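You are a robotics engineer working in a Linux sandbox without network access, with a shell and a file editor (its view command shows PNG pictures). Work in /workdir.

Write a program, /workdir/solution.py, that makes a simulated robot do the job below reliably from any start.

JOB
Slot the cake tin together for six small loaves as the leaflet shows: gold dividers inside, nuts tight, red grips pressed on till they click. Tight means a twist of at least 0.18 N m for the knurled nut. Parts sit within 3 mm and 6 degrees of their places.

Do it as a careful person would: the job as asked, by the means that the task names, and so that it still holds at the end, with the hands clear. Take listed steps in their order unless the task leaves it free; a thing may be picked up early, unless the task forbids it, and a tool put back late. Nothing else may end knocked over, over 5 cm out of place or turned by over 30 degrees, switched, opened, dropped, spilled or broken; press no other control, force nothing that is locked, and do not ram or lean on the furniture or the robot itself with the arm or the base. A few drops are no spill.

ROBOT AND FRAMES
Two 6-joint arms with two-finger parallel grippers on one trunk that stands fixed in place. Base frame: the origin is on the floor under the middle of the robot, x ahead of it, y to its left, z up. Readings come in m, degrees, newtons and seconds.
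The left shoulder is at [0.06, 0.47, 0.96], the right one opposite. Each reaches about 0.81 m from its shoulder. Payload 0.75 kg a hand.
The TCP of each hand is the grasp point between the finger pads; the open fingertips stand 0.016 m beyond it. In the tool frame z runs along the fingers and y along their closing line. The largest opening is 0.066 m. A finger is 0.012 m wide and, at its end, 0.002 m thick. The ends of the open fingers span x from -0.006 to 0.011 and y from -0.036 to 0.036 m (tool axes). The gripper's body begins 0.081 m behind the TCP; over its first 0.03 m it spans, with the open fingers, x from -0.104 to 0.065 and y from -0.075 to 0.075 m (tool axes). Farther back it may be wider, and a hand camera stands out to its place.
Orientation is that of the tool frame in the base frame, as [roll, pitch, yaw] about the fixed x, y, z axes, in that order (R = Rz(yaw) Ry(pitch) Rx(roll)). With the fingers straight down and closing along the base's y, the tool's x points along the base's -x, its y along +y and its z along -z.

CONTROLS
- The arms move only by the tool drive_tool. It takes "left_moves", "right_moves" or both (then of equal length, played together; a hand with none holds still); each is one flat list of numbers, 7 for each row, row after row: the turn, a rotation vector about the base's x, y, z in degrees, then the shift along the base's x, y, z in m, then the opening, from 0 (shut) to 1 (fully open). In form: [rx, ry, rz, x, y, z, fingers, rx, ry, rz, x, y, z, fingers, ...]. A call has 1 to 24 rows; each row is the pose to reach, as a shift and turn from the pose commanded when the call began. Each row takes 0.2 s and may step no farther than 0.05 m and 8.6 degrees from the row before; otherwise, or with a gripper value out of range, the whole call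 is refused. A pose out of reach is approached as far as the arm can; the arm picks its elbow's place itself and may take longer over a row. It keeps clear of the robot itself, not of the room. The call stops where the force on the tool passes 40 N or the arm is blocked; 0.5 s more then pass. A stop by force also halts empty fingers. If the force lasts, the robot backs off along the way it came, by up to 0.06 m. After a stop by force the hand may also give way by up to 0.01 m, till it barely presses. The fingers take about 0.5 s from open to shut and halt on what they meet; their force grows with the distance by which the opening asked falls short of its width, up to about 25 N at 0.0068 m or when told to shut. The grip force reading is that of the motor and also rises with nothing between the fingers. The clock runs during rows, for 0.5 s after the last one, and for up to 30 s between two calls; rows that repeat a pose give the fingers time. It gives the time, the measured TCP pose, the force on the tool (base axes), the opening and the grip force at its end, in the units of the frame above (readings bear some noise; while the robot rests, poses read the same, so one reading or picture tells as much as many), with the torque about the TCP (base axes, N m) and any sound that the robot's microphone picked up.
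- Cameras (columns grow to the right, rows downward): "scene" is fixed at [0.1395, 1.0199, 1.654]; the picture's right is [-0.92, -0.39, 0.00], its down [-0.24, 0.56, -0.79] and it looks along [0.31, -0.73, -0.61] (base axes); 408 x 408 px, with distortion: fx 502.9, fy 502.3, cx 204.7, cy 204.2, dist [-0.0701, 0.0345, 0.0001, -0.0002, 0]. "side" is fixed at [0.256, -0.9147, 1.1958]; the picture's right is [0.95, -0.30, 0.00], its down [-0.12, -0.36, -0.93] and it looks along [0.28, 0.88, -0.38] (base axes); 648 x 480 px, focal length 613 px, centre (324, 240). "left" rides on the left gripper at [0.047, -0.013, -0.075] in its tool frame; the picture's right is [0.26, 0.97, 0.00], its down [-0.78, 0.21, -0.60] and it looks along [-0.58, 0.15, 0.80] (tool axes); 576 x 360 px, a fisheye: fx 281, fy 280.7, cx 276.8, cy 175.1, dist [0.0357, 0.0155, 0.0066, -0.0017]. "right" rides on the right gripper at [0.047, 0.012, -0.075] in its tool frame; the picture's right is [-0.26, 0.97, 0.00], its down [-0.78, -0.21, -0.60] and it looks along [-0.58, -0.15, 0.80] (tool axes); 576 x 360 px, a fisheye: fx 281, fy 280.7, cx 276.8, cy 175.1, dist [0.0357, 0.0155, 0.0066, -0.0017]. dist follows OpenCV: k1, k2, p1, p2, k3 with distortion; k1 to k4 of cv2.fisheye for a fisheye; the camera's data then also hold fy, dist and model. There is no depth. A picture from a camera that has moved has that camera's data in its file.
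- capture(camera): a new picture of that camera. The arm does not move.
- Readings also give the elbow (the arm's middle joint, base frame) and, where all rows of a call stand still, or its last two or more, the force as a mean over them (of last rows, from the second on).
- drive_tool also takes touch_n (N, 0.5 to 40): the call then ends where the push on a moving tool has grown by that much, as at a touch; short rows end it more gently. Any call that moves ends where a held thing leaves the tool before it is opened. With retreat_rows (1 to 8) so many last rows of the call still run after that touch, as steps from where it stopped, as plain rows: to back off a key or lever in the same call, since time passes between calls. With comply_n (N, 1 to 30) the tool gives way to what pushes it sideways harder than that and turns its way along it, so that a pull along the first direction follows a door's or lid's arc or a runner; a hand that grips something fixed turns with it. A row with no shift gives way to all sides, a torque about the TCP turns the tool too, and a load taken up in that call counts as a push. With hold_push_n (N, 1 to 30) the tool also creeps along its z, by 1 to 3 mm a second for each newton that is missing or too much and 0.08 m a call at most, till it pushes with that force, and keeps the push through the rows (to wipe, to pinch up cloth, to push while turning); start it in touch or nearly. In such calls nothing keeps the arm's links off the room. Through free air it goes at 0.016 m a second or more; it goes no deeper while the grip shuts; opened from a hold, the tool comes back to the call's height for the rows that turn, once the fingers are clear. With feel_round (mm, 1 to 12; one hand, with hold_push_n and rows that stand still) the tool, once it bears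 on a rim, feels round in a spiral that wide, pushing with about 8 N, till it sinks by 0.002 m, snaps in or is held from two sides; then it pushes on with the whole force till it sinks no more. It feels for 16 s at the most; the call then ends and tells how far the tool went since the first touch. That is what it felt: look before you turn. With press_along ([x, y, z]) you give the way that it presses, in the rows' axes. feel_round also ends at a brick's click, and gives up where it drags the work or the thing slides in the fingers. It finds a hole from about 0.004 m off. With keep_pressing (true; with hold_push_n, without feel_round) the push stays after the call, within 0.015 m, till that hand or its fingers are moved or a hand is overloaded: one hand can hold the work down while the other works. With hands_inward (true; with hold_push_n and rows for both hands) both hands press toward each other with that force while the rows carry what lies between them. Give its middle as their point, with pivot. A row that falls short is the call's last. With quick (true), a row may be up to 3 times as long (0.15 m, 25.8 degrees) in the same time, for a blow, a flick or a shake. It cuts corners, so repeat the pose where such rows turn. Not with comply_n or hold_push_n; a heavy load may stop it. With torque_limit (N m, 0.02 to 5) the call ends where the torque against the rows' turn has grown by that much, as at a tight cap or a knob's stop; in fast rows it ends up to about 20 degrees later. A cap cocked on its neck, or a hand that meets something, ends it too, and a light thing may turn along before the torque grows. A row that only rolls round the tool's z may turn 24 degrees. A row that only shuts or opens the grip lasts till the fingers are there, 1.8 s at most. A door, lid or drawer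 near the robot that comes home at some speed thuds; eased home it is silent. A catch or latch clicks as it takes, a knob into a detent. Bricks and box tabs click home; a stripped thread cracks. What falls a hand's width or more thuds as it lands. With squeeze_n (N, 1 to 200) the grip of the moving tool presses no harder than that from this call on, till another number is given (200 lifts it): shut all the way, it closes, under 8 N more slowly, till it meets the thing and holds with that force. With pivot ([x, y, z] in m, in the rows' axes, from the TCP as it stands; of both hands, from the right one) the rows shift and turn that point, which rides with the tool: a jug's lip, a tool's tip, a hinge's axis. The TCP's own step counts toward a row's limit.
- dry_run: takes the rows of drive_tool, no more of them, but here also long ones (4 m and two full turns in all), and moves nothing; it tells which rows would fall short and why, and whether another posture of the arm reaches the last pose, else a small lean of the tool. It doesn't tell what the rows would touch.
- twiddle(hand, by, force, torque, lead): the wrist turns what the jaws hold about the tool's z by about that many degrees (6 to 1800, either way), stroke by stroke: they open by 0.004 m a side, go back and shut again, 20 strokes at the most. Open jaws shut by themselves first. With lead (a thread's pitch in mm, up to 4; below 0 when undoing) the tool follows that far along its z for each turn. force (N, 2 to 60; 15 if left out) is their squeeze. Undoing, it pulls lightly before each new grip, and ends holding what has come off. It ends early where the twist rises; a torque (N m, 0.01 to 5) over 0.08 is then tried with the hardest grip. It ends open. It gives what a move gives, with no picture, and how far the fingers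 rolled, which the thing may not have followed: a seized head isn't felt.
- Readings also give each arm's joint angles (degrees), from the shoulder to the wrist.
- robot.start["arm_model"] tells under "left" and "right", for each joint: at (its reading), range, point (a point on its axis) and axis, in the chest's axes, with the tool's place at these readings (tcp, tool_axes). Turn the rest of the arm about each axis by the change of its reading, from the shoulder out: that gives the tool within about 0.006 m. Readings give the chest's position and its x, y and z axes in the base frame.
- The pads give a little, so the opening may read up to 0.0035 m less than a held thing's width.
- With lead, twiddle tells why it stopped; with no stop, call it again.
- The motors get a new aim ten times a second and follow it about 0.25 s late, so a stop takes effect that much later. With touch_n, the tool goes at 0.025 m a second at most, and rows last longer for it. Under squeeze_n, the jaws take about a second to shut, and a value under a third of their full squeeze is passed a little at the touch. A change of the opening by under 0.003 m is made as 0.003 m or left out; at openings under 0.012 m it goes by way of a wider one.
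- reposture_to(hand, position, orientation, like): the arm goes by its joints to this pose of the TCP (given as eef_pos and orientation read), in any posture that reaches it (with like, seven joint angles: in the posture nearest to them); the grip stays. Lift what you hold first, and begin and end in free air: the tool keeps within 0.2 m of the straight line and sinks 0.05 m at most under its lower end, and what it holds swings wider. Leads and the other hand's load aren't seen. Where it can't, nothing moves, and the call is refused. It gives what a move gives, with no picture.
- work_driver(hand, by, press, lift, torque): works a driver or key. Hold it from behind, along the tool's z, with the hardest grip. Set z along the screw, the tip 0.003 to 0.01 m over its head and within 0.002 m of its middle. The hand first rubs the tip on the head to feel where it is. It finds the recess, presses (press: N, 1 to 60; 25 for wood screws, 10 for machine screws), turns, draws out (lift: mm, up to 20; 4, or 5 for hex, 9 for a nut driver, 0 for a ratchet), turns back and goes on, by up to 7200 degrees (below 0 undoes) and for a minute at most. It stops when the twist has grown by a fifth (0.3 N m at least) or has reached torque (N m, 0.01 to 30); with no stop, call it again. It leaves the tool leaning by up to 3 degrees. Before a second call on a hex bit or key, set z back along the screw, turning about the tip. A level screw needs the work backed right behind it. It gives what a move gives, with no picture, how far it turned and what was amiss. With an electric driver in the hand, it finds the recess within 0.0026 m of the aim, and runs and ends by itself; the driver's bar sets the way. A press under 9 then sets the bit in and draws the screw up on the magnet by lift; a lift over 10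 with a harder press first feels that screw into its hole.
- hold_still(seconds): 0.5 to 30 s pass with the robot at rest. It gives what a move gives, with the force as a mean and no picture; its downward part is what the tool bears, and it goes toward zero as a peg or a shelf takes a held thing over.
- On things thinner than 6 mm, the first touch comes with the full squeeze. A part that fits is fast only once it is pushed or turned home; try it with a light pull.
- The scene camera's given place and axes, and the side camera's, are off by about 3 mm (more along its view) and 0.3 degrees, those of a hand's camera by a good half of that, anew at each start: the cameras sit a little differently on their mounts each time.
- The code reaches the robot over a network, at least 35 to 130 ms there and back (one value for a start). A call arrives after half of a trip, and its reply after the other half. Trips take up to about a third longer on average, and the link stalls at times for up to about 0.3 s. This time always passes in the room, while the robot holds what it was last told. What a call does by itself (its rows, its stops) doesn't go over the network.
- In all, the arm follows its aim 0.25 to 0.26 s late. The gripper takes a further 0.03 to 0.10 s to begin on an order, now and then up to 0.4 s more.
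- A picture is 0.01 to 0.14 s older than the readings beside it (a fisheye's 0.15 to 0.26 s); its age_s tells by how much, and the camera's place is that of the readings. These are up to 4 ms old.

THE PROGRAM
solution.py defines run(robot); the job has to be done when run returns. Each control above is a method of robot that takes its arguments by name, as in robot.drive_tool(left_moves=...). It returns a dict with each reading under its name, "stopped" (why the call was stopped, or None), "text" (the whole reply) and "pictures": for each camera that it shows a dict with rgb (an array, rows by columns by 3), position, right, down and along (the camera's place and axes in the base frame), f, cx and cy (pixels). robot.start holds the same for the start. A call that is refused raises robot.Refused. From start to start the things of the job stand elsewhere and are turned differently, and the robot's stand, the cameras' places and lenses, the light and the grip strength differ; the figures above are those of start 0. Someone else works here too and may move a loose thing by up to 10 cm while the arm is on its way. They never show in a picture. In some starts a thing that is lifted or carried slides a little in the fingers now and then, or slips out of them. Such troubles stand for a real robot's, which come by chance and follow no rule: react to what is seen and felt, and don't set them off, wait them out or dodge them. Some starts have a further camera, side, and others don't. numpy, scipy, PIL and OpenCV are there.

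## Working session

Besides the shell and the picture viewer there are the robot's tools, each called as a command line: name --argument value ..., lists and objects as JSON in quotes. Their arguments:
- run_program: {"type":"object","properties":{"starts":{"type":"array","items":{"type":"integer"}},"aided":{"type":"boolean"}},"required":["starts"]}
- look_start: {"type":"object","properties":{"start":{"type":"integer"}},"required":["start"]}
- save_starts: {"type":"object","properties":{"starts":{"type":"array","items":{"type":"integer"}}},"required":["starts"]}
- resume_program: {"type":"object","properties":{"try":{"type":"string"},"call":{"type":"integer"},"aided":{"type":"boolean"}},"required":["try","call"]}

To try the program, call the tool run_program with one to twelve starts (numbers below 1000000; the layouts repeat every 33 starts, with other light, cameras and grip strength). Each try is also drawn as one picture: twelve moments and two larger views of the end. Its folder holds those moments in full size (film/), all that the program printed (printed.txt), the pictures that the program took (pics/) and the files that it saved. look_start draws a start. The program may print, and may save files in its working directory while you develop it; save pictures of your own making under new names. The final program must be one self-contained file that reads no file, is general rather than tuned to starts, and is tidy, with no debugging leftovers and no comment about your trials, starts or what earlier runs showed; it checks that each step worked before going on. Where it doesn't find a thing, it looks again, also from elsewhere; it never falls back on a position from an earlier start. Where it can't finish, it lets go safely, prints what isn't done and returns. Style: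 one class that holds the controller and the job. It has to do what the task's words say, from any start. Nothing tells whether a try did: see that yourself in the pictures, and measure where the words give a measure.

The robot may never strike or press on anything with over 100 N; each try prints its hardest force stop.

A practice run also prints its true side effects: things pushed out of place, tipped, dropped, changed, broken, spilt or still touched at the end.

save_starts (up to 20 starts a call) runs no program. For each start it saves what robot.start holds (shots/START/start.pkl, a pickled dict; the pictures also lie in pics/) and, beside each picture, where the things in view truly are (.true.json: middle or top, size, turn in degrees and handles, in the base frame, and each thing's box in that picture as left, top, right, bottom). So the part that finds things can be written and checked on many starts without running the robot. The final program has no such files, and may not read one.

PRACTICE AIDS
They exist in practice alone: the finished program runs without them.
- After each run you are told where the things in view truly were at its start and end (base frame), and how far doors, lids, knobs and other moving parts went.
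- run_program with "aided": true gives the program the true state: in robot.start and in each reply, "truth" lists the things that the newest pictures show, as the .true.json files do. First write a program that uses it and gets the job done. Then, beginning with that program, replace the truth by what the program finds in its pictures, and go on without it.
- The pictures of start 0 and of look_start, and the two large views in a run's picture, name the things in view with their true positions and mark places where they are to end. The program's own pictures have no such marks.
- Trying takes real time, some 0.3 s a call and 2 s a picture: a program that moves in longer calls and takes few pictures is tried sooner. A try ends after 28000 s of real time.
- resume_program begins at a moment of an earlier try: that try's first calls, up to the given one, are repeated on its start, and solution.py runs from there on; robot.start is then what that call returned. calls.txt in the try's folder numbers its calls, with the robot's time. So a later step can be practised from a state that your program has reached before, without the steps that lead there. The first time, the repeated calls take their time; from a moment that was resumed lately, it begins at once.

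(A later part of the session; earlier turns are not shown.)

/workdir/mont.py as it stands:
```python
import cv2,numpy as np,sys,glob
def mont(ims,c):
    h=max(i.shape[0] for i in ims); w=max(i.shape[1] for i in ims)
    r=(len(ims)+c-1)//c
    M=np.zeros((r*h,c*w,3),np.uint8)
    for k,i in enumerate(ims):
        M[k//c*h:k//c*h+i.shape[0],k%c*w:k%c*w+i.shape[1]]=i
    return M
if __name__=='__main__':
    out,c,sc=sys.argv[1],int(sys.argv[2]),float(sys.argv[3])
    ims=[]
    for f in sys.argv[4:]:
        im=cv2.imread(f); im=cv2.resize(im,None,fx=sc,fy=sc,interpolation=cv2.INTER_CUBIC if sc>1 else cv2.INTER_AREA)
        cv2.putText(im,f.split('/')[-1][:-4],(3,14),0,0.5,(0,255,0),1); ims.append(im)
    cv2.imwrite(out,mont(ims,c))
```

```bash
cd /workdir && cat p4_h_job.py p5_run.py devwrap.py s6.py
```

```text
    # ---- mishaps

    def shows(self, part):
        """Looks at a part from up to two sides. True if it is where it is believed to be."""
        place = apply(world(part), part.shape.points.mean(0))
        arm = min((arm for arm in self.arms if arm.held is None), key=lambda arm: length(place - arm.shoulder))
        arm.opening = OPEN
        for swing in (0.5, -0.5):
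            tool = self.viewpoint(arm, place, 0.2, bearing(arm, place) + swing, 55, self.other(arm).hand.local)
            self.fly([(arm, tool)], CARRY_HEIGHT)
            count, share = self.evidence(self.look(arm), part)
            if count > 8 and share > 0.45:
                return True
        return False

    def find_fallen(self, part):
        """Sees whether a part has dropped into a place of its own, and searches for a nut or a grip that hasn't."""
        last = world(part)
        if part.name == "wall":
            rests = [(part.stand, part.home), (self.plate, part.seat), (self.plate, shifted(part.seat, SLOT_DEEP * Z))]
            for part.parent, part.local in sorted(rests, key=lambda rest: length((rest[0].local @ rest[1] - last)[:2, 3])):
                self.loosen(part, spread((8, 0.6, 2), (2, 1.5, 0.3)), anew=True)
                if self.shows(part):
                    return
            raise RuntimeError("a wall has fallen over")
        self.loose = without(self.loose, part)
        for place in self.corners + self.sides:
            if place.part is None and place.name == part.name and apart(self.plate.local @ place.seat, last)[0] < 0.03:
                self.install(part, place)
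            if place.part is part and not self.shows(part):
                place.part, self.bodies, self.nodes = None, without(self.bodies, part), without(self.nodes, part)
        self.search_loose(np.r_[last[:2, 3], TABLE])

    def free_hands(self):
        """Takes the load off the hands, opens those that carry nothing, and lifts them clear."""
        for arm in filter(self.has_lost, self.arms):
            hang(arm.held, None)
            self.fallen.append(arm.held)
            arm.held = None
        self.relax(*self.arms)
        for arm in self.arms:
            if arm.held is None:
                self.let_go(arm.opening or min(OPEN, arm.gap + 0.016), arm, height=np.clip(0.97 - arm.hand.local[2, 3], 0, 0.06))
            else:
                self.rise(max(0, CARRY_HEIGHT - arm.hand.local[2, 3]) if arm.held.name == "wall" else 0.025, arm, step=0.012)

    def put_back(self, arm):
        """Sets a held wall back into its stand, or a nut or a grip on to the board."""
        part = arm.held
        if part.name == "wall":
            tool = part.stand.local @ part.home @ inverse(world(part)) @ arm.hand.local
            self.fly([(arm, shifted(tool, 0.03 * Z))], CARRY_HEIGHT)
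            self.go([(arm, shifted(tool, 0.025 * Z))], MM)
            self.lower(arm, tool)
            hang(part, part.stand)
            self.let_go(WALL_OPENING, arm, height=0.06)
        else:
            puts = self.puts(part, arm.gap + 0.016, range(0, 33, 8))
            held = inverse(arm.hand.local) @ world(part)
            put = min(puts, key=lambda put: put.cost + angle_between((put.tool @ held)[:3, 2], Z) / (10 * DEG))
            self.set_down(arm, put.tool, put.opening)

    def recover(self):
        """Gets the hands free, and sees where things are now."""
        self.free_hands()
        if self.front is None:
            return
        for node in (self.plate, self.small, self.large):
            self.loosen(node, planar(3, 1))
        if self.left.held is not None and self.left.held.name != "wall":
            self.put_back(self.left)
        arm, place = self.left if self.left.held is None else self.right, self.plate.local[:3, 3]
        arm.opening = OPEN
        self.fly([(arm, self.viewpoint(arm, place, 0.3, avoid=self.other(arm).hand.local))], CARRY_HEIGHT)
        self.confirm(self.plate, arm)
        while self.fallen:
            self.find_fallen(self.fallen[0])
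            self.fallen.pop(0)

    def persist(self, step):
        """Does a step, and takes it up again after a mishap. False if it can't be done."""
        for attempt in range(10):
            try:
                if attempt:
                    self.recover()
                step()
                return True
            except Exception as trouble:
                print("Trouble:", trouble)
        return False

    # ---- the steps of the leaflet

    def prepare(self):
        work = self.work_pose()
        self.make_room(work)
        self.turn_tin(work)
        self.park(self.right)

    def side_walls(self):
        if self.small.walls[-1].parent is self.small and (slide := self.stand_slide(self.plate.local)).any():
            self.slide_stand(self.left, self.small, self.small.walls[0], slide)
        self.place_walls(self.left, self.small, False, LONG_ROWS[::2])

    def middle_divider(self):
        wall = next(wall for wall in self.small.walls if wall.gold)
        back = (self.small.home - self.small.local)[:3, 3]
        if wall.parent is self.small and length(back) > STAND_LEEWAY:
            self.slide_stand(self.left, self.small, wall, back - 0.034 * unit(back))
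        self.place_walls(self.left, self.small, True, LONG_ROWS[1:2])
        self.park(self.left)

    def end_walls(self):
        self.place_walls(self.right, self.large, False, CROSS_ROWS[::3])

    def cross_dividers(self):
        self.place_walls(self.right, self.large, True, CROSS_ROWS[1:3])
        self.centre_walls()

    def fit_all(self, places, strain, fit_on):
        """Puts a nut on each stud or a grip on each side wall, beginning with any that is half done."""
        while bare := sorted((place for place in places if not place.done), key=lambda place: place.part is None):
            fit_on(self.present(bare, strain))

    def nuts(self):
        self.fit_all(self.corners, self.stud_strain, self.fit_nut_on)

    def grips(self):
        self.fit_all(self.sides, self.grip_strain, self.fit_grip_on)

    def stands_back(self):
        for arm, stand in zip(self.arms, (self.small, self.large)):
            self.park(self.other(arm))
            self.return_stand(arm, stand)

    def withdraw(self):
        for arm in self.arms:
            if arm.held is not None:
                self.put_back(arm)
        self.park(*self.arms)

    def steps(self):
        return [self.survey, self.prepare, self.side_walls, self.middle_divider, self.end_walls, self.cross_dividers,
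                self.nuts, self.grips, self.stands_back]

    def do_job(self):
        self.take_weight(self.arms)
        steps = self.steps()
        while steps and self.persist(steps[0]):
            steps.pop(0)
        if steps:
            print("Not done:", ", ".join(step.__name__.replace("_", " ") for step in steps))
            self.fallen = []
            self.persist(self.free_hands)
        self.persist(self.withdraw)


def run(robot):
    TinFitter(robot).do_job()


# ---- dev only
import pickle, glob, os
np.set_printoptions(precision=1, suppress=True, linewidth=200)
_print=print; _log=open('log.txt','w')
def print(*a): _print(*a,file=_log,flush=True)
def shout(*a): print(*a); _print(*a)
class Proxy:
    def __init__(self, robot): self.r=robot; self.start=robot.start; self.n=0; self.truth=robot.start.get('truth') or []; self.clock=robot.start.get('clock',0); self.last=None; self.log=[]; self.Refused=robot.Refused
    def __getattr__(self, name):
        def call(**k):
            r=getattr(self.r,name)(**k); self.n+=1; self.last=name
            if r.get('truth') and name=='capture': self.truth=r['truth']
            self.clock=r.get('clock',self.clock)
            if name!='capture': self.reply=r
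            if r.get('stopped') and 'torque grew' not in r['stopped']: print('   [stop] %.0fs'%self.clock, r['stopped'][11:75])
            if r.get('heard'): print('   [sound] %.0fs #%d'%(self.clock,self.n),r['heard'])
            return r
        return call
TRUE={'floor plate':('tin floor plate',),'small stand':('small wall stand',),'large stand':('large wall stand',),'wall':('side wall','end wall','middle divider','cross divider'),'nut':('knurled nut',),'grip':('tin grip',)}
class Dev(TinFitter):
    def err(self,node):
        F=world(node); c=apply(F,(0,0,{'wall':0.035,'floor plate':0.042,'small stand':0.014,'large stand':0.014}.get(node.name,0)))
        T=[t for t in self.robot.truth if t['name'] in TRUE[node.name]]
        if not T: return '?'
        t=min(T,key=lambda t:length(t['centre']-c)); per=np.pi/2 if node.name=='floor plate' else np.pi
        return '%s y%.1f t%d'%((c-t['centre'])/MM,wrap(yaw_of(F)-t['yaw']*DEG,per)/DEG,t['tilt'])
    def look(self,*arms):
        r=TinFitter.look(self,*arms)
        if VERBOSE>1 or r.total<0.5: print('   look %d %s %.2f n%d strain %.1f'%(self.robot.n,''.join(a.side[0] for a in arms),r.total,r.count.sum(),r.strain),' '.join('%d'%(100*s) if c>8 else '-' for s,c in zip(r.share,r.count)))
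        if KEEP: self.robot.log.append(dict(n=self.robot.n,views=[(v.shot,world(v.node),v.free>0.5,v.solids) for v in r.views],bodies=[(world(b),b.name,b.shape) for b in self.bodies],truth=self.robot.truth))
        return r
    def calibrate(self,arm,view):
        b=arm.errors[:6]/DEG; TinFitter.calibrate(self,arm,view); self.say('calibrate',arm.side,b,arm.errors[:6]/DEG)
    def say(self,*a): print('%4.0fs #%d'%(self.robot.clock,self.robot.n),*a)
    def press(self,arm,clicks):
        z=arm.hand.local[2,3]; n=self.robot.n; ok=TinFitter.press(self,arm,clicks); self.say(' press',ok,'steps',self.robot.n-n-1,'sank %.1f'%((z-arm.hand.local[2,3])/MM),'lean %.0f'%(angle_between(arm.hand.local[:3,2],-Z)/DEG)); return ok
    def lower(self,arm,goal,stage=12*MM):
        left=TinFitter.lower(self,arm,goal,stage)
        if VERBOSE and arm.held is not None and arm.held.name!='wall': self.say('  lower left %.1f'%(left/MM),(arm.hand.local-goal)[:2,3]/MM,'Fz',self.robot.reply[arm.side+'_ft_force'][2])
        return left
    def screw(self,nut,angle,fast=False,**k):
        z=nut.local[2,3]; r=TinFitter.screw(self,nut,angle,fast,**k); A=self.left
        self.tw=getattr(self,'tw',[])+['%.1f'%((z-NUT_SEAT)/MM) if fast else '%d:%d/%d%s'%(A.joints[5]/DEG,15.5/DEG*(A.aim-A.bias-A.joints)[5],100*r['left_wrist_torque'][2],'S'*bool(r['stopped']))]; return r
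    def start_nut(self):
        A=self.left; zs=[]; drive=self.drive; self.drive=lambda *a,**k:(zs.append(A.hand.local[2,3]),drive(*a,**k))[1]
        try: ok=TinFitter.start_nut(self)
        finally: del self.drive
        self.say('  started',ok,(np.array(zs+[A.hand.local[2,3]])-zs[0])[1:]/MM); return ok
    def search_loose(self,near=None):
        n=self.robot.n; TinFitter.search_loose(self,near)
        if self.robot.n>n: self.say('  search',(self.robot.n-n)//2,'views','MISSING'*self.missing(),[p.name[0]+self.err(p).split('y')[0] for p in self.loose])
    def tighten(self,nut):
        t=TinFitter.tighten(self,nut); A=self.left
        if VERBOSE: self.say('  ',*self.tw,'| z %.1f twist %.2f'%((nut.local[2,3]-NUT_SEAT)/MM,t),'walk',(apply(A.hand.local,A.ahead*X)-A.axis)/MM,'gap %.1f'%(A.gap/MM))
        self.tw=[]; return t
    def see_held(self,arm,*w):
        TinFitter.see_held(self,arm,*w)
        if VERBOSE>1 or VERBOSE and arm.held.name=='grip': self.say(' held',self.err(arm.held),'| plate',self.err(self.plate),'| pad',(step_of(arm.pad.local)-np.r_[PAD,0,0,0])/spread(1,1))
    def lower_wall(self,arm,wall):
        n=self.robot.n; left=TinFitter.lower_wall(self,arm,wall); self.low='lowered left %.1f in %d calls'%(left/MM,self.robot.n-n); return left
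    def seat_error(self,wall):
        e=TinFitter.seat_error(self,wall); self.say(getattr(self,'low',''),'seat err %.1f'%(e/MM),step_of(inverse(wall.seat)@wall.local)/spread(1,1),'t'+self.err(wall).split('t')[-1]); return e
    def walls_offset(self):
        o=TinFitter.walls_offset(self); self.say(' offset %.1f'%(o/MM),self.grid()); return o
    def persist(self,step):
        def logged():
            try: step()
            except Exception as e: self.tb(e); raise
        return TinFitter.persist(self,logged)
    def tb(self,e):
        import traceback; self.mishaps=getattr(self,'mishaps',[])+['%d:%s'%(self.robot.clock,str(e)[:34])]
        self.say('!!',type(e).__name__,'/'.join('%s:%d'%(f.name,f.lineno) for f in traceback.extract_tb(e.__traceback__)[1:]))
        if len(self.mishaps)>MOST: raise KeyboardInterrupt
    def recover(self):
        try: TinFitter.recover(self)
        except Exception as e: self.tb(e); raise
        self.say('recovered',self.err(self.plate)); self.checkpoint(self.index)
    def shows(self,part):
        ok=TinFitter.shows(self,part); self.say(' shows',part.name,ok,self.err(part)); return ok
    def carry(self,arm,goal):
        self.carried=1; TinFitter.carry(self,arm,goal)
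    def fly(self,goals,height=CLEAR_HEIGHT):
        if getattr(self,'carried',0) and VERBOSE>1: self.say(' carry at %.3f'%height)
        self.carried=0; TinFitter.fly(self,goals,height)
    def fit_grip_on(self,c):
        TinFitter.fit_grip_on(self,c); self.say('grip',self.grid()); self.checkpoint(self.index)
    def verdict(self):
        T={}
        for cam in ['scene','left','right']: self.robot.capture(camera=cam); T.update({(t['name'],*np.round(t['centre'],3)):t for t in self.robot.truth})
        T=list(T.values()); P=[t for t in T if 'plate' in t['name']][0]; out=[]
        W=[(0,r,-0.0032) for r in LONG_ROWS]+[(r,0,-0.0032) for r in CROSS_ROWS]
        for name,seats in (('wall',W),('nut',[c.seat[:3,3]-0.042*Z for c in self.corners]),('grip',[c.seat[:3,3]-0.042*Z for c in self.sides])):
            L=(np.array([t['centre'] for t in T if t['name'] in TRUE[name]]+[[9,9,9]])-P['centre'])@self.plate.local[:3,:3]
            out.append(name+' '+' '.join('%.1f'%min(99,length(L-s).min()/MM) for s in np.array(seats)))
        out.append('tilt %d'%max(t['tilt'] for t in T if t['name'] in TRUE['wall']+TRUE['grip']))
        out+=['%s %.0f'%(s.name[0],apart(s.local,s.home)[0]/MM) for s in (self.small,self.large)]
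        return ' | '.join(out)
    def close_on(self,goals,width,squeeze=200):
        ok=TinFitter.close_on(self,goals,width,squeeze)
        if VERBOSE>1 or not ok: self.say(' close',ok,[(a.side[0],'%.1f'%(a.gap/MM),(a.hand.local-g)[:3,3]/MM) for a,g in goals])
        return ok
    def drag(self,arm,stand,shift,o):
        b=stand.local; g=arm.gap; TinFitter.drag(self,arm,stand,shift,o); self.say('slid',stand.name,shift/MM,'got',(stand.local-b)[:2,3]/MM,'%.1f'%(wrap(yaw_of(stand.local)-yaw_of(b))/DEG),self.err(stand),'gap %.1f'%(g/MM))
    def return_stand(self,arm,stand):
        TinFitter.return_stand(self,arm,stand); self.say('stand',(stand.local-stand.home)[:2,3]/MM,self.err(stand))
    def look_again(self,part,tool):
        n=self.robot.n; p=TinFitter.look_again(self,part,tool)
        if p is None or self.robot.n-n>3: self.say('  look_again',part.name,world(part)[:3,3]/MM,'lean %.0f'%(np.arcsin(-tool[2,0])/DEG),'calls',self.robot.n-n,p and self.err(p),'| old',self.err(part))
        return p
    def turn_tin(self,goal,*a):
        TinFitter.turn_tin(self,goal,*a); self.say('turned',goal[:2,3]/MM,'%.0f'%(yaw_of(goal)/DEG),'off',(self.plate.local-goal)[:2,3]/MM,'%.1f'%(wrap(yaw_of(self.plate.local)-yaw_of(goal))/DEG),self.err(self.plate),self.nut_angles())
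    def move_part(self,part):
        self.say('move',part.name,world(part)[:3,3]/MM,self.err(part)); ok=TinFitter.move_part(self,part); self.say(' moved',ok,[(world(p)[:3,3]/MM,self.err(p)) for p in self.loose[-1:]]); return ok
    def nut_angles(self):
        T=self.robot.truth; P=[t for t in T if 'plate' in t['name']]; out=[]
        for c in self.corners:
            N=[t for t in T if 'nut' in t['name'] and c.part and length(t['centre']-world(c.part)[:3,3])<0.015]
            out.append('%d@%d'%((N[0]['yaw']-P[0]['yaw'])%360,1000*N[0]['centre'][2]) if N and P else '-')
        return out
    def fit_nut_on(self,c):
        TinFitter.fit_nut_on(self,c); self.say('nut',c.done,self.nut_angles(),self.err(self.plate),self.grid()); self.checkpoint(self.index)
    def grid(self):
        T=self.robot.truth; P=[t for t in T if 'plate' in t['name']]; W=[t for t in T if t['name'] in TRUE['wall'] and length(t['centre']-self.plate.local[:3,3])<0.13]
        if not P or not W: return '?'
        L=(np.array([t['centre'] for t in W])-P[0]['centre'])@self.plate.local[:3,:3]; seats=np.array([(0,r,-0.0032) for r in LONG_ROWS]+[(r,0,-0.0032) for r in CROSS_ROWS])
        D=np.array([l-seats[length(seats-l).argmin()] for l in L])/MM
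        return 'grid %s max %.1f'%(D.mean(0),length(D).max())
    def checkpoint(self,index):
        if self.robot.last!='drive_tool': self.send({'left':[self.left.aim]},True)
        state={k:v for k,v in self.__dict__.items() if k!='robot'}
        pickle.dump((index,state,self.robot.n),open('ck_%.2f.pkl'%self.robot.clock,'wb'))
        print('== checkpoint %d call %d t=%.0f'%(index,self.robot.n,self.robot.clock))
def run(robot):
    proxy=Proxy(robot); index=0
    if robot.start.get('clock',0)<1: job=Dev(proxy)
    else:
        f=max(glob.glob('/workdir/runs/*/ck_%.2f.pkl'%robot.start['clock']),key=os.path.getmtime)
        index,state,proxy.n=pickle.load(open(f,'rb')); job=Dev.__new__(Dev); job.__dict__.update(state); job.robot=proxy; job.readings=robot.start; job.mishaps=[]
        for n in job.bodies+job.loose: n.shape=next(k for k in (PLATE,LONG_WALL,CROSS_WALL,SMALL_STAND,LARGE_STAND,NUT,TAKEN_NUT,GRIP) if k.lines.shape==n.shape.lines.shape and k.boxes.shape==n.shape.boxes.shape)
    try: script(job,index)
    except BaseException as e:
        pickle.dump((index,{k:v for k,v in job.__dict__.items() if k!='robot'},proxy.n),open('ck_9999.pkl','wb'))
        import traceback; shout('CRASH %.0fs'%proxy.clock,repr(e)[:150],'/'.join('%s:%d'%(f.name,f.lineno) for f in traceback.extract_tb(e.__traceback__)[1:]))
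    finally:
        if KEEP: pickle.dump(proxy.log,open('log.pkl','wb'))
        print('end calls',proxy.n,'t',proxy.clock)
VERBOSE=True; KEEP=False; MOST=5
def script(j,index):
    j.take_weight(j.arms)
    for j.index,step in enumerate(j.steps()):
        if j.index>=index:
            if not j.persist(step): shout('NOT DONE',step.__name__); break
            j.checkpoint(j.index+1)
    j.persist(j.withdraw); shout('END',j.verdict(),getattr(j,'mishaps',''))
```

```bash
cd /workdir && grep -h -E "seat err|!!|Trouble|recovered" runs/045_start49/log.txt | head -40; echo; for s in 52 37 41 42 55 61 38 35 64; do echo "--$s"; grep -h -E "seat err|!!|Trouble|recovered" runs/045_start$s/log.txt | head -14 | cut -c1-130; done
```

```text
 266s #172 lowered left -0.2 in 21 calls seat err 0.8 [ 0.2 -0.1 -0.1 -0.   0.1  0.3] t0
 309s #206 lowered left -0.0 in 20 calls seat err 1.2 [ 1.2 -0.1 -0.3  0.  -0.   0.2] t0
 352s #240 lowered left -0.3 in 19 calls seat err 4.2 [-0.  -0.3  1.1 -3.6  0.2  0.1] t6
 404s #298 lowered left -0.4 in 43 calls seat err 1.1 [-0.2 -0.6 -1.8  0.2  0.2  0.1] t0
 481s #374 !! RuntimeError end_walls:2584/place_walls:2189/place_wall:2173/lower_wall:2679/lower_wall:2155
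Trouble: a wall doesn't go down into its place
 487s #380 recovered [-2.5 -0.4  0. ] y0.5 t0
 527s #418 !! RuntimeError end_walls:2584/place_walls:2189/place_wall:2173/lower_wall:2679/lower_wall:2142/see_held:2676/see_held:2118
Trouble: can't see the wall in the hand
 537s #427 recovered [-1.6 -0.9  0. ] y0.6 t0
 590s #449 !! RuntimeError end_walls:2584/place_walls:2189/place_wall:2173/lower_wall:2679/lower_wall:2142/see_held:2676/see_held:2118
Trouble: can't see the wall in the hand
 599s #455 recovered [-0.7 -1.   0. ] y0.4 t0
 621s #476 !! RuntimeError end_walls:2584/place_walls:2189/place_wall:2173/lower_wall:2679/lower_wall:2142/see_held:2676/see_held:2118
Trouble: can't see the wall in the hand
 630s #485 recovered [-1.6 -1.   0. ] y0.5 t0
 682s #507 !! RuntimeError end_walls:2584/place_walls:2189/place_wall:2173/lower_wall:2679/lower_wall:2142/see_held:2676/see_held:2118
Trouble: can't see the wall in the hand
 691s #513 recovered [-1.1 -0.5  0. ] y0.5 t0
 714s #535 !! RuntimeError end_walls:2584/place_walls:2189/place_wall:2173/lower_wall:2679/lower_wall:2142/see_held:2676/see_held:2118

--52
 206s #141 lowered left 0.9 in 18 calls seat err 0.7 [ 0.2  0.3 -0.4 -0.1  0.1  0.1] t0
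 280s #209 !! RuntimeError side_walls:2573/place_walls:2189/place_wall:2173/lower_wall:2679/lower_wall:2155
Trouble: a wall doesn't go down into its place
 286s #215 recovered [-0.9  1.7 -0. ] y-0.6 t0
 311s #241 lowered left 0.5 in 21 calls seat err 1.1 [ 1.  -0.1 -0.8 -0.4 -0.   0.1] t0
 376s #297 lowered left 0.3 in 22 calls seat err 1.1 [-1.1  0.2 -0.5  0.2  0.   0. ] t0
 426s #343 lowered left 0.1 in 26 calls seat err 0.0 [-0.4  0.1 -0.2 -0.1 -0.   0. ] t0
 470s #381 lowered left 0.1 in 25 calls seat err 0.0 [ 1.1  0.6 -0.4  0.1 -0.1  0. ] t0
 509s #417 lowered left 0.6 in 19 calls seat err 0.0 [-0.2  0.3 -0.   0.1 -0.  -0.1] t0
 557s #461 lowered left -0.6 in 27 calls seat err 0.0 [ 0.   0.8 -0.2  0.1 -0.1  0.1] t0
--37
 151s #93 lowered left 0.7 in 19 calls seat err 1.2 [ 0.2 -0.3  0.3  0.1  0.3  0.1] t0
 193s #124 lowered left -0.6 in 18 calls seat err 0.6 [-0.4  0.4 -0.6  0.3 -0.1  0. ] t0
 237s #160 lowered left 0.3 in 21 calls seat err 0.7 [ 0.3 -0.2 -0.3  0.2 -0.1 -0.1] t0
 278s #195 lowered left 0.1 in 20 calls seat err 0.0 [ 0.6 -0.3 -0.6 -0.   0.1 -0.1] t0
 324s #236 lowered left 0.4 in 24 calls seat err 0.0 [-0.6 -0.7 -0.5 -0.  -0.2 -0.1] t0
 372s #280 lowered left -0.2 in 24 calls seat err 0.2 [ 0.   0.2 -0.   0.2 -0.2 -0.2] t0
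 419s #322 lowered left -0.3 in 26 calls seat err 0.2 [-1.1  0.4  0.   0.2 -0.1 -0.1] t0
 717s #557 !! RuntimeError nuts:2596/fit_all:2593/fit_nut_on:2740/fit_nut_on:2372
Trouble: a nut doesn't go on to its stud
 742s #573 recovered [ 2.  -1.4  0. ] y0.4 t0
 827s #660 !! RuntimeError nuts:2596/fit_all:2593/fit_nut_on:2740/fit_nut_on:2372
Trouble: a nut doesn't go on to its stud
 853s #676 recovered [ 1.9 -1.4  0. ] y-0.3 t0
1713s #1209 !! RuntimeError grips:2599/fit_all:2593/fit_grip_on:2705/fit_grip_on:2459/set_grip:2433/see_held:2676/see_held:2118
--41
 250s #159 lowered left -0.2 in 18 calls seat err 0.4 [-0.1  0.1 -0.3 -0.1  0.1  0.1] t0
 295s #197 lowered left -0.3 in 24 calls seat err 0.8 [ 0.6 -0.  -0.9 -0.2  0.   0.1] t0
 356s #247 lowered left -0.3 in 20 calls seat err 0.3 [-0.2  0.  -0.3  0.2 -0.   0. ] t0
 406s #293 lowered left 0.2 in 27 calls seat err 0.3 [ 0.7  0.2 -0.  -0.2 -0.2 -0.1] t0
 451s #334 lowered left -0.2 in 26 calls seat err 0.0 [ 0.7  0.5 -0.7  0.2 -0.1 -0.2] t0
 494s #375 lowered left -0.1 in 24 calls seat err 0.0 [ 0.5  0.6 -0.4 -0.  -0.  -0.1] t0
 542s #418 lowered left -0.2 in 26 calls seat err 0.1 [ 1.1  1.2 -0.2 -0.2 -0.2 -0.2] t0
 661s #528 !! RuntimeError nuts:2596/fit_all:2593/fit_nut_on:2740/fit_nut_on:2378/screw_down:2354/regrip:2321
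Trouble: can't get hold of a nut on its stud
 682s #540 recovered [ 2.   2.8 -0. ] y0.5 t0
1383s #953 !! RuntimeError nuts:2596/fit_all:2593/fit_nut_on:2740/fit_nut_on:2366/fetch:1812
Trouble: can't find another nut
1390s #960 recovered [0.5 2.8 0. ] y-0.2 t0
1495s #999 !! RuntimeError nuts:2596/fit_all:2593/fit_nut_on:2740/fit_nut_on:2366/fetch:1812
--42
 202s #127 lowered left -0.4 in 23 calls seat err 0.6 [ 0.3 -0.2 -0.4  0.1 -0.   0.1] t0
 243s #157 lowered left -0.4 in 16 calls seat err 0.9 [ 0.7 -0.5 -0.8 -0.2 -0.3  0. ] t0
 290s #194 lowered left 0.3 in 23 calls seat err 0.5 [-0.3  0.   0.   0.4 -0.1  0. ] t0
 340s #235 lowered left 0.1 in 25 calls seat err 0.0 [ 0.6  0.3 -0.5 -0.2 -0.1 -0.2] t0
 385s #272 lowered left -0.5 in 22 calls seat err 0.0 [-0.6  0.8 -0.7 -0.  -0.1 -0.1] t0
 426s #308 lowered left -0.6 in 21 calls seat err 0.0 [-0.3  0.9 -0.3 -0.1 -0.  -0.1] t0
 471s #344 lowered left -1.0 in 23 calls seat err 0.0 [ 0.1  0.3 -0.5 -0.  -0.1 -0.1] t0
1035s #708 !! RuntimeError nuts:2596/fit_all:2593/fit_nut_on:2740/fit_nut_on:2378/screw_down:2354/regrip:2321
Trouble: can't get hold of a nut on its stud
1052s #718 recovered [-2.8  2.5 -0. ] y-0.3 t0
--55
 231s #163 lowered left 0.4 in 20 calls seat err 2.1 [-0.5 -0.1 -1.2 -1.6 -0.  -0. ] t4
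 277s #201 lowered left -0.2 in 22 calls seat err 0.9 [-0.4  0.1 -0.   0.4 -0.2 -0.1] t0
 346s #263 lowered left -0.2 in 25 calls seat err 2.1 [-1.5 -0.9 -0.4  0.1 -0.1 -0.1] t0
 397s #307 lowered left 0.3 in 27 calls seat err 0.1 [ 0.  -3.7  0.1 -2.6  0.  -0.5] t0
 445s #349 lowered left -0.0 in 28 calls seat err 0.0 [-0.2  0.2 -0.4  0.1 -0.1 -0.1] t0
 491s #390 lowered left -0.1 in 25 calls seat err 0.1 [ 0.  -0.3 -0.1  0.1 -0.1 -0.1] t0
 536s #427 lowered left -0.2 in 22 calls seat err 0.0 [ 0.6 -0.2 -0.3  0.1  0.  -0. ] t0
1398s #975 !! RuntimeError nuts:2596/fit_all:2593/fit_nut_on:2740/fit_nut_on:2366/fetch:1812
Trouble: can't find another nut
1406s #982 recovered [ 0.   0.7 -0. ] y-0.1 t0
1518s #1021 !! RuntimeError nuts:2596/fit_all:2593/fit_nut_on:2740/fit_nut_on:2366/fetch:1812
Trouble: can't find another nut
1526s #1028 recovered [-0.3  0.9 -0. ] y-0.1 t0
1639s #1067 !! RuntimeError nuts:2596/fit_all:2593/fit_nut_on:2740/fit_nut_on:2366/fetch:1812
--61
 182s #122 lowered left -0.0 in 19 calls seat err 2.9 [ 2.9  0.1 -1.6  0.7 -0.1  0. ] t2
 212s #155 lowered left 0.0 in 19 calls seat err 1.5 [-1.4 -0.1 -0.3 -0.1 -0.   0.2] t0
 258s #195 lowered left -0.2 in 23 calls seat err 0.9 [ 0.  -0.8 -0.7 -0.1 -0.2  0. ] t0
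 318s #246 lowered left 0.1 in 20 calls seat err 1.1 [-0.7  0.  -0.3  0.3 -0.  -0.2] t0
 365s #288 lowered left -0.6 in 25 calls seat err 0.0 [ 0.7  0.  -0.4 -0.1 -0.1 -0.2] t0
 408s #326 lowered left -0.2 in 25 calls seat err 0.0 [ 1.3 -0.2 -0.6  0.  -0.1 -0.2] t0
 448s #362 lowered left -0.3 in 22 calls seat err 0.2 [ 1.  -0.4  0.1  0.   0.1 -0.2] t0
 490s #398 lowered left -0.1 in 22 calls seat err 0.0 [ 1.2 -0.2 -0.3  0.1 -0.1 -0.2] t0
--38
 218s #149 lowered left -0.1 in 21 calls seat err 0.4 [-0.1  0.1 -1.8  0.2 -0.1  0.1] t2
 266s #189 lowered left -0.3 in 22 calls seat err 2.3 [-0.7 -0.6 -2.4  1.1 -0.1  0. ] t4
 308s #224 lowered left -0.1 in 20 calls seat err 2.5 [ 1.1  0.4  0.1  2.1 -0.2  0.1] t6
 377s #290 lowered left 0.3 in 51 calls seat err 0.0 [-0.9  0.2 -1.1  0.2 -0.2 -0.3] t0
 423s #333 lowered left -0.2 in 28 calls seat err 0.0 [ 0.2  0.5 -0.7  0.1 -0.1 -0.1] t0
 465s #372 lowered left -1.0 in 23 calls seat err 0.0 [-0.5  0.1 -0.4 -0.  -0.1  0. ] t0
 514s #416 lowered left -1.2 in 30 calls seat err 0.0 [-0.7  0.4 -0.5  0.  -0.2  0. ] t0
 532s #432 !! RuntimeError nuts:2596/fit_all:2593/fit_nut_on:2740/fit_nut_on:2366/fetch:1817/take:1758/rise:1434/go:1427/drive:137
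Trouble: the nut has slipped out of the fingers
 540s #439 recovered [ 2.2 -1.6  0. ] y-0.1 t0
--35
 194s #130 lowered left 0.9 in 27 calls seat err 4.4 [ 0.3  0.1 -2.3  3.6 -0.   0. ] t6
 232s #164 lowered left 0.7 in 20 calls seat err 2.7 [ 2.4 -0.5 -0.2  0.1  0.2  0.2] t0
 273s #198 lowered left -0.6 in 20 calls seat err 2.7 [ 0.1  0.3  0.7  2.3 -0.1 -0. ] t4
 335s #253 lowered left -0.2 in 22 calls seat err 1.0 [ 1.   0.  -0.5  0.1 -0.1 -0. ] t0
 386s #300 lowered left -0.5 in 30 calls seat err 0.1 [-0.6  0.  -0.4  0.3 -0.3 -0.2] t0
 432s #343 lowered left -0.3 in 25 calls seat err 0.0 [-0.1 -0.3 -0.6  0.1 -0.1 -0.3] t0
 470s #378 lowered left -0.2 in 20 calls seat err 0.0 [-0.1 -0.5 -0.2  0.2 -0.1 -0.1] t0
 515s #418 lowered left -0.7 in 24 calls seat err 0.0 [-0.1 -0.6 -0.6  0.2 -0.1 -0.2] t0
 602s #512 !! RuntimeError nuts:2596/fit_all:2593/fit_nut_on:2740/fit_nut_on:2372
Trouble: a nut doesn't go on to its stud
 627s #528 recovered [ 3.3 -0.6 -0. ] y0.3 t0
--64
 148s #93 lowered left -0.0 in 22 calls seat err 0.8 [ 0.5 -0.5 -0.3 -0.1  0.   0.1] t0
 194s #128 lowered left -0.5 in 20 calls seat err 2.0 [ 1.9 -0.4 -0.9  0.  -0.  -0. ] t0
 240s #167 lowered left 0.6 in 22 calls seat err 1.4 [ 1.2 -0.2 -0.4  0.  -0.1 -0.2] t0
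 300s #218 lowered left 0.3 in 36 calls seat err 0.0 [ 1.5  0.8 -0.7  0.4  0.1 -0. ] t0
 348s #259 lowered left -1.0 in 27 calls seat err 0.0 [ 0.8  1.6 -0.8 -0.1  0.  -0.2] t0
 389s #294 lowered left -0.1 in 21 calls seat err 0.0 [ 0.6  1.  -0.4 -0.1 -0.2 -0.1] t0
 440s #339 lowered left -0.8 in 27 calls seat err 0.0 [ 0.7  1.6 -0.3 -0.2 -0.2 -0.2] t0
1425s #841 !! RuntimeError nuts:2596/fit_all:2593/fit_nut_on:2740/fit_nut_on:2366/fetch:1812
Trouble: can't find another nut
1433s #848 recovered [-2.2  0.5 -0. ] y-0.1 t0
1574s #887 !! RuntimeError nuts:2596/fit_all:2593/fit_nut_on:2740/fit_nut_on:2366/fetch:1812
Trouble: can't find another nut
1582s #894 recovered [-2.1  0.3 -0. ] y-0.1 t0
1833s #955 !! RuntimeError nuts:2596/fit_all:2593/fit_nut_on:2740/fit_nut_on:2366/fetch:1812
```

```bash
cd /workdir && cat t17.py; cat rv.py; cat p4_b_survey.py
```

```text
from rv import *
np.set_printoptions(precision=1,suppress=True,linewidth=200)
for run in sorted(os.path.basename(r) for r in glob.glob('runs/04[35]_start*')):
  for index in (3,4):
    if int(run.split('start')[1]) not in (49,7,35,38,13,55,61): continue
    j,call=ck_of(run,index)
    if j is None: continue
    wall=[w for w in j.small.walls if w.gold==(index==4)][0]
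    names=pics_before(run,call); j.left.gap=0.016; j.right.gap=0.066
    V=[view_of(j,run,n) for n in names]; V=[view_of(j,run,n) for n in names]
    line=[l for l in open(f'runs/{run}/log.txt') if 'seat err' in l and int(l.split('#')[1].split()[0])<=call][-1]
    out=[]; j.loosen(j.plate,planar(0.4,0.1)); t=time.time()
    for a,b in ((0,0),(0,1),(0,-1),(1,0),(-1,0),(1,1),(-1,-1)):
        wall.local=wall.seat@flat(0,(a+b)*3.25*MM,0,(b-a)*6.5*MM/2/PEG_AT); j.loosen(wall,spread((2,0.5,1.5),(3,0.7,0.15)),anew=True)
        r=j.weigh(V,j.bodies,3000); s=(r.gain@r.state)[wall.rows]
        out.append((r.merit,j.evidence(r,wall)[1],s[3]/DEG))
    print(run[4:],index,line.split()[-1],' | '.join('%.0f %.2f r%.0f'%(m-out[0][0],e,r) for m,e,r in out),'%.0fs'%(time.time()-t))
import pickle,sys,glob,json,os
exec(''.join(open(f).read() for f in sorted(glob.glob('/workdir/p[1-4]_*.py'))))
from mont import mont
from truthutil import truth
_d=open('/workdir/dev.py').read(); exec(_d[_d.index('def draw'):])
np.set_printoptions(precision=4,suppress=True,linewidth=200)
def job_of(run,k=-1):
    fs=sorted(glob.glob(f'/workdir/runs/{run}/ck_*.pkl'),key=lambda f:float(f.split('ck_')[1][:-4]))
    index,state,n=pickle.load(open(fs[k],'rb')); j=TinFitter.__new__(TinFitter); j.__dict__.update(state); return j
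def shot_of(run,name):
    s=json.load(open(f'/workdir/runs/{run}/pics/{name}.json')); s['rgb']=cv2.imread(f'/workdir/runs/{run}/pics/{name}.png')[...,::-1].copy(); return s
def view_of(j,run,name):
    s=shot_of(run,name); j.robot=Record(capture=lambda camera:dict(pictures={camera:s})); return j.hand_view(j.left if 'left' in name else j.right)
def last_pics(run,n=2): return sorted((os.path.basename(f)[:-4] for f in glob.glob(f'/workdir/runs/{run}/pics/*.png')),key=lambda s:int(s.split('_')[0]))[-n:]
def pic_of_call(run,n):
    "name of the picture taken by call n (captures are matched in order)"
    caps=[int(l.split()[0]) for l in open(f'/workdir/runs/{run}/calls.txt') if 'capture' in l]
    names=[p for p in last_pics(run,100000) if not p.startswith('000')]
    return names[len(names)-len(caps)+max(i for i,c in enumerate(caps) if c<=n)]
def job_at(run,clock):
    fs=sorted(glob.glob(f'/workdir/runs/{run}/ck_*.pkl'),key=lambda f:float(f.split('ck_')[1][:-4]))
    return job_of(run,max(i for i,f in enumerate(fs) if float(f.split('ck_')[1][:-4])<=clock+1))
def relink(j):
    for n in j.bodies+j.loose: n.shape=next(k for k in (PLATE,LONG_WALL,CROSS_WALL,SMALL_STAND,LARGE_STAND,NUT,TAKEN_NUT,GRIP) if k.lines.shape==n.shape.lines.shape and k.boxes.shape==n.shape.boxes.shape)
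    return j
def ck_of(run,index,k=0):
    L=[l.split() for l in open(f'/workdir/runs/{run}/log.txt') if l.startswith('== checkpoint %d '%index)]
    if not L: return None,None
    return relink(job_at(run,float(L[k][-1][2:]))),int(L[k][4])
def pics_before(run,call,n=2):
    caps=[int(l.split()[0]) for l in open(f'/workdir/runs/{run}/calls.txt') if 'capture' in l]
    return [pic_of_call(run,c) for c in caps if c<call][-n:]

    # ---- finding things

    def locate(self, node, views, low, high, yaws):
        """Searches a part of the table for the plate or a stand, with the walls that it carries."""
        group = [node] + [wall for wall in self.walls if hangs_on(wall, node)]
        known = [body for body in self.bodies if not hangs_on(body, node)]
        fixed = [view for view in views if view.node.parent is None]
        guesses = []
        for some in [fixed] * bool(fixed) + [[view] for view in views if view.node.parent is not None]:
            for frame, merit in sweep(some, node, group, low, high, yaws, solids_of(known), count=2):
                taken = any(apart(frame, body.local)[0] < 0.18 for body in known if body.parent is None)
                if merit > 3 and not taken and all(apart(frame, other)[0] > 8 * MM for other in guesses):
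                    guesses.append(frame)
        before, best = node.local, None
        self.loosen(node, planar(12, 3), anew=True)
        for node.local in guesses:
            result = self.weigh(views, group + known, 6000)
            count, share = self.evidence(result, node)
            result.frame, result.worth = node.local, result.merit - 0.3 * result.count.sum()
            if count > 30 and share > 0.42 and (best is None or result.worth > best.worth):
                best = result
        node.local = before if best is None else best.frame
        if best is not None:
            self.bodies = known + group + [body for body in without(self.bodies, *known, *group)]
            self.believe(best)
        return best is not None

    def reconcile(self, views):
        """Fits the belief to some views, and calibrates an arm anew if its picture doesn't agree with the rest."""
        result = self.weigh(views, self.bodies, 6000)
        doubtful = [(arm, view) for view, share in zip(views, result.by_view) for arm in self.arms
                    if view.node.parent is arm.hand and share < 0.64]
        if doubtful:
            for node in (self.plate, self.small, self.large):
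                self.loosen(node, planar(2, 0.4))
            for arm, view in doubtful:
                self.calibrate(arm, view)
            result = self.weigh(views, self.bodies)
        if result.total > 0.4:
            self.believe(result)

    def survey(self):
        """Finds the stands and the plate, which way the pegs run and which walls are gold."""
        regions = [(self.small, (0.35, 0.05), (0.72, 0.52), np.arange(-114, -65, 3) * DEG),
                   (self.large, (0.35, -0.55), (0.72, -0.1), np.arange(-24, 25, 3) * DEG),
                   (self.plate, (0.3, -0.25), (0.72, 0.25), np.arange(-45, 45, 3) * DEG)]
        kept = []
        for left, right, lean in (((0.34, 0.3), (0.37, -0.1), -6), ((0.33, 0.1), (0.37, -0.36), -3),
                                  ((0.3, 0.45), (0.3, -0.02), -14), ((0.42, 0.3), (0.42, -0.25), 0)):
            self.fly([(arm, pose((*place, 1.04), hand_axes(0, lean * DEG)))
                      for arm, place in zip(self.arms, (left, right))], 1.0)
            views = self.views(*self.arms, fixed=True)
            if self.bodies:
                self.reconcile(views)
            for _ in range(2):
                found = [region for region in regions if self.locate(region[0], views, *region[1:])]
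                regions = without(regions, *found)
                if found:
                    self.reconcile(views)
            if not regions:
                for view in views:
                    view.by_hand, view.node = view.node.parent is not None, make_node(world(view.node))
                kept += views
                if len(kept) > len(views) and self.tell_pegs([view for view in kept if view.by_hand]):
                    break
        else:
            raise RuntimeError("can't make out the " + (regions[0][0].name if regions else "pegs"))
        for stand, golden in ((self.small, 1), (self.large, 2)):
            order = np.argsort(-goldness(kept, stand.walls, solids_of(self.bodies)))
            for rank, index in enumerate(order):
                stand.walls[index].gold = rank < golden
            stand.home = stand.local
        self.front = apply(self.small.local, box_corners(*self.small.shape.boxes[0]))[:, 0].min()
        # The leaflet leans behind the stands, and the hands keep out of there.
        x, y = self.front + 0.365, (self.small.local + self.large.local)[1, 3] / 2
        self.backdrop = np.array([(x + 0.3 * z, y + side, TABLE + z)
                                  for side in np.linspace(-0.18, 0.18, 19) for z in np.linspace(0, 0.33, 17)])

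    def tell_pegs(self, views):
        """Turns the plate's frame so that its x runs along the pegs' rows. False if the pictures don't tell."""
        solids = solids_of(without(self.bodies, self.plate))
        frames = [self.plate.local @ flat(0, 0, 0, angle) for angle in (0, 90 * DEG)]
        found = [peg_darkness(views, frame, solids) for frame in frames]
        dark = [np.mean(values) if values else 0.08 for values in found]
        if not any(found) or abs(dark[0] - dark[1]) < 0.12:
            return False
        self.plate.local = frames[np.argmax(dark)]
        self.loosen(self.plate, planar(1.5, 0.4), anew=True)
        return True

    def confirm(self, node, *arms):
        """Looks at the plate or a stand, and searches for it if it isn't where it was. True if it was there."""
        result = self.look(*arms)
        count, share = self.evidence(result, node)
        if count > 15 and share > 0.4:
            return True
        place, yaw = node.local[:3, 3], yaw_of(node.local)
        for attempt in range(3):
            if attempt:
                heading = bearing(arms[0], place) + (attempt - 1) * 0.5
                self.fly([(arms[0], self.viewpoint(arms[0], place, 0.3, heading))], CARRY_HEIGHT)
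            views = self.views(*arms, fixed=True)
            if self.locate(node, views, place - 0.13, place + 0.13, yaw + np.arange(-42, 43, 3) * DEG):
                self.reconcile(views)
                return False
        raise RuntimeError(f"can't find the {node.name}")

    def board_edge(self, place):
        """How far a place lies outside the small stand's board, and the heading that leads out over the nearest edge."""
        distance, out = off_board(self.small.local, self.small.shape, place)
        return distance, yaw_of(self.small.local) + np.arctan2(out[1], out[0])

    def supports(self, place, size):
        """The floors on which a thing of this size may lie at a place, and the edge on which it may lean, if any."""
        outside, heading = self.board_edge(place)
        on_plate = np.abs(apply(inverse(self.plate.local), place)[:2]).max() < PLATE_HALF
        floors = [TABLE + BOARD_THICK] * int(outside < 7 * MM) + [TABLE + PLATE_THICK * on_plate] * int(outside > 5 * MM)
        return floors, heading if -5 * MM < outside < size + 10 * MM else None

    def note_loose(self, view, low, high):
        """Brings the list of loose nuts and grips up to date with what a view shows of a part of the table."""
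        others = [body for body in self.bodies if body.parent is not None]
        solids = solids_of(others) + [(self.plate.local, np.array([[(-0.11, -0.11, 0), (0.11, 0.11, 0.1)]]))] * any(
            body.parent is self.plate for body in others)
        eye, found = world(view.node)[:3, 3], []
        for name, shape, spot, fit_part, least in (("nut", NUT, spot_nuts, fit_nut, 0.5),
                                                   ("grip", GRIP, spot_grips, fit_grip, 0.4)):
            for guess in spot(view, solids, low, high):
                result = fit_part([view], guess, *self.supports(guess[:3, 3], shape.points[:, 0].max()), others)
                part = make_node(result.frame, None, shape, name)
                part.flat, part.range = result.flat, length(result.frame[:3, 3] - eye)
                shows = np.isfinite(seen_colours([view], apply(part.local, shape.points), [])).mean()
                fresh = all(apart(part.local, other.local)[0] > 0.015 for other in found)
                if result.merit > least and shows > 0.85 and fresh:
                    found.append(part)
        for old in self.loose:
            place = world(old)[:3, 3]
            around = place + np.c_[circle(0.02, 6), np.zeros(6)]
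            in_sight = (not np.isnan(seen_colours([view], around, solids)).any() and length(place - eye) < 0.3
                        and np.all((low < around[:, :2]) & (around[:, :2] < high)))
            same = [part for part in found if part.name == old.name and length(part.local[:3, 3] - place) < 0.02]
            if same and same[0].range > 1.5 * old.range and apart(same[0].local, world(old))[0] < 6 * MM:
                found = without(found, same[0])
            elif same or in_sight:
                self.loose = without(self.loose, old)
        for part in found:
            if self.board_edge(part.local[:3, 3])[0] < 0:
                hang(part, self.small)
        self.loose += found
        return found

    def parts(self, name):
        return [part for part in self.loose if part.name == name]

    def missing(self):
        """Whether fewer nuts or grips are known to lie loose than the tin still needs."""
        bare = [place.name for place in self.corners + self.sides if place.part is None]
        return any(len(self.parts(name)) < bare.count(name) for name in bare)

    def search_loose(self, near=None):
        """Looks over the table, first around a place if one is given, till no nut or grip is missing."""
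        arm = self.left
        places = [] if near is None else [near, *near + np.c_[circle(0.075, 5), np.zeros(5)]]
        places += [apply(self.small.local, (x, y, 0)) for x, y in (
            (0.11, -0.1), (-0.08, -0.1), (0.19, -0.14), (0, -0.2), (-0.2, -0.05), (0.07, 0.04), (-0.08, 0.05),
            (0.2, -0.02), (-0.2, -0.18), (0.3, -0.12), (0, -0.08), (0.2, 0.1), (-0.3, -0.1))]
        places += list(self.plate.local[:3, 3] + np.c_[circle(0.18, 8), np.zeros(8)])
        for place in places:
            if not self.missing():
                break
            arm.opening = OPEN
            self.fly([(arm, self.viewpoint(arm, place, 0.26))], CARRY_HEIGHT)
            self.note_loose(self.look(arm).views[0], (self.front - 0.1, -0.3), (self.front + 0.33, 0.72))
```

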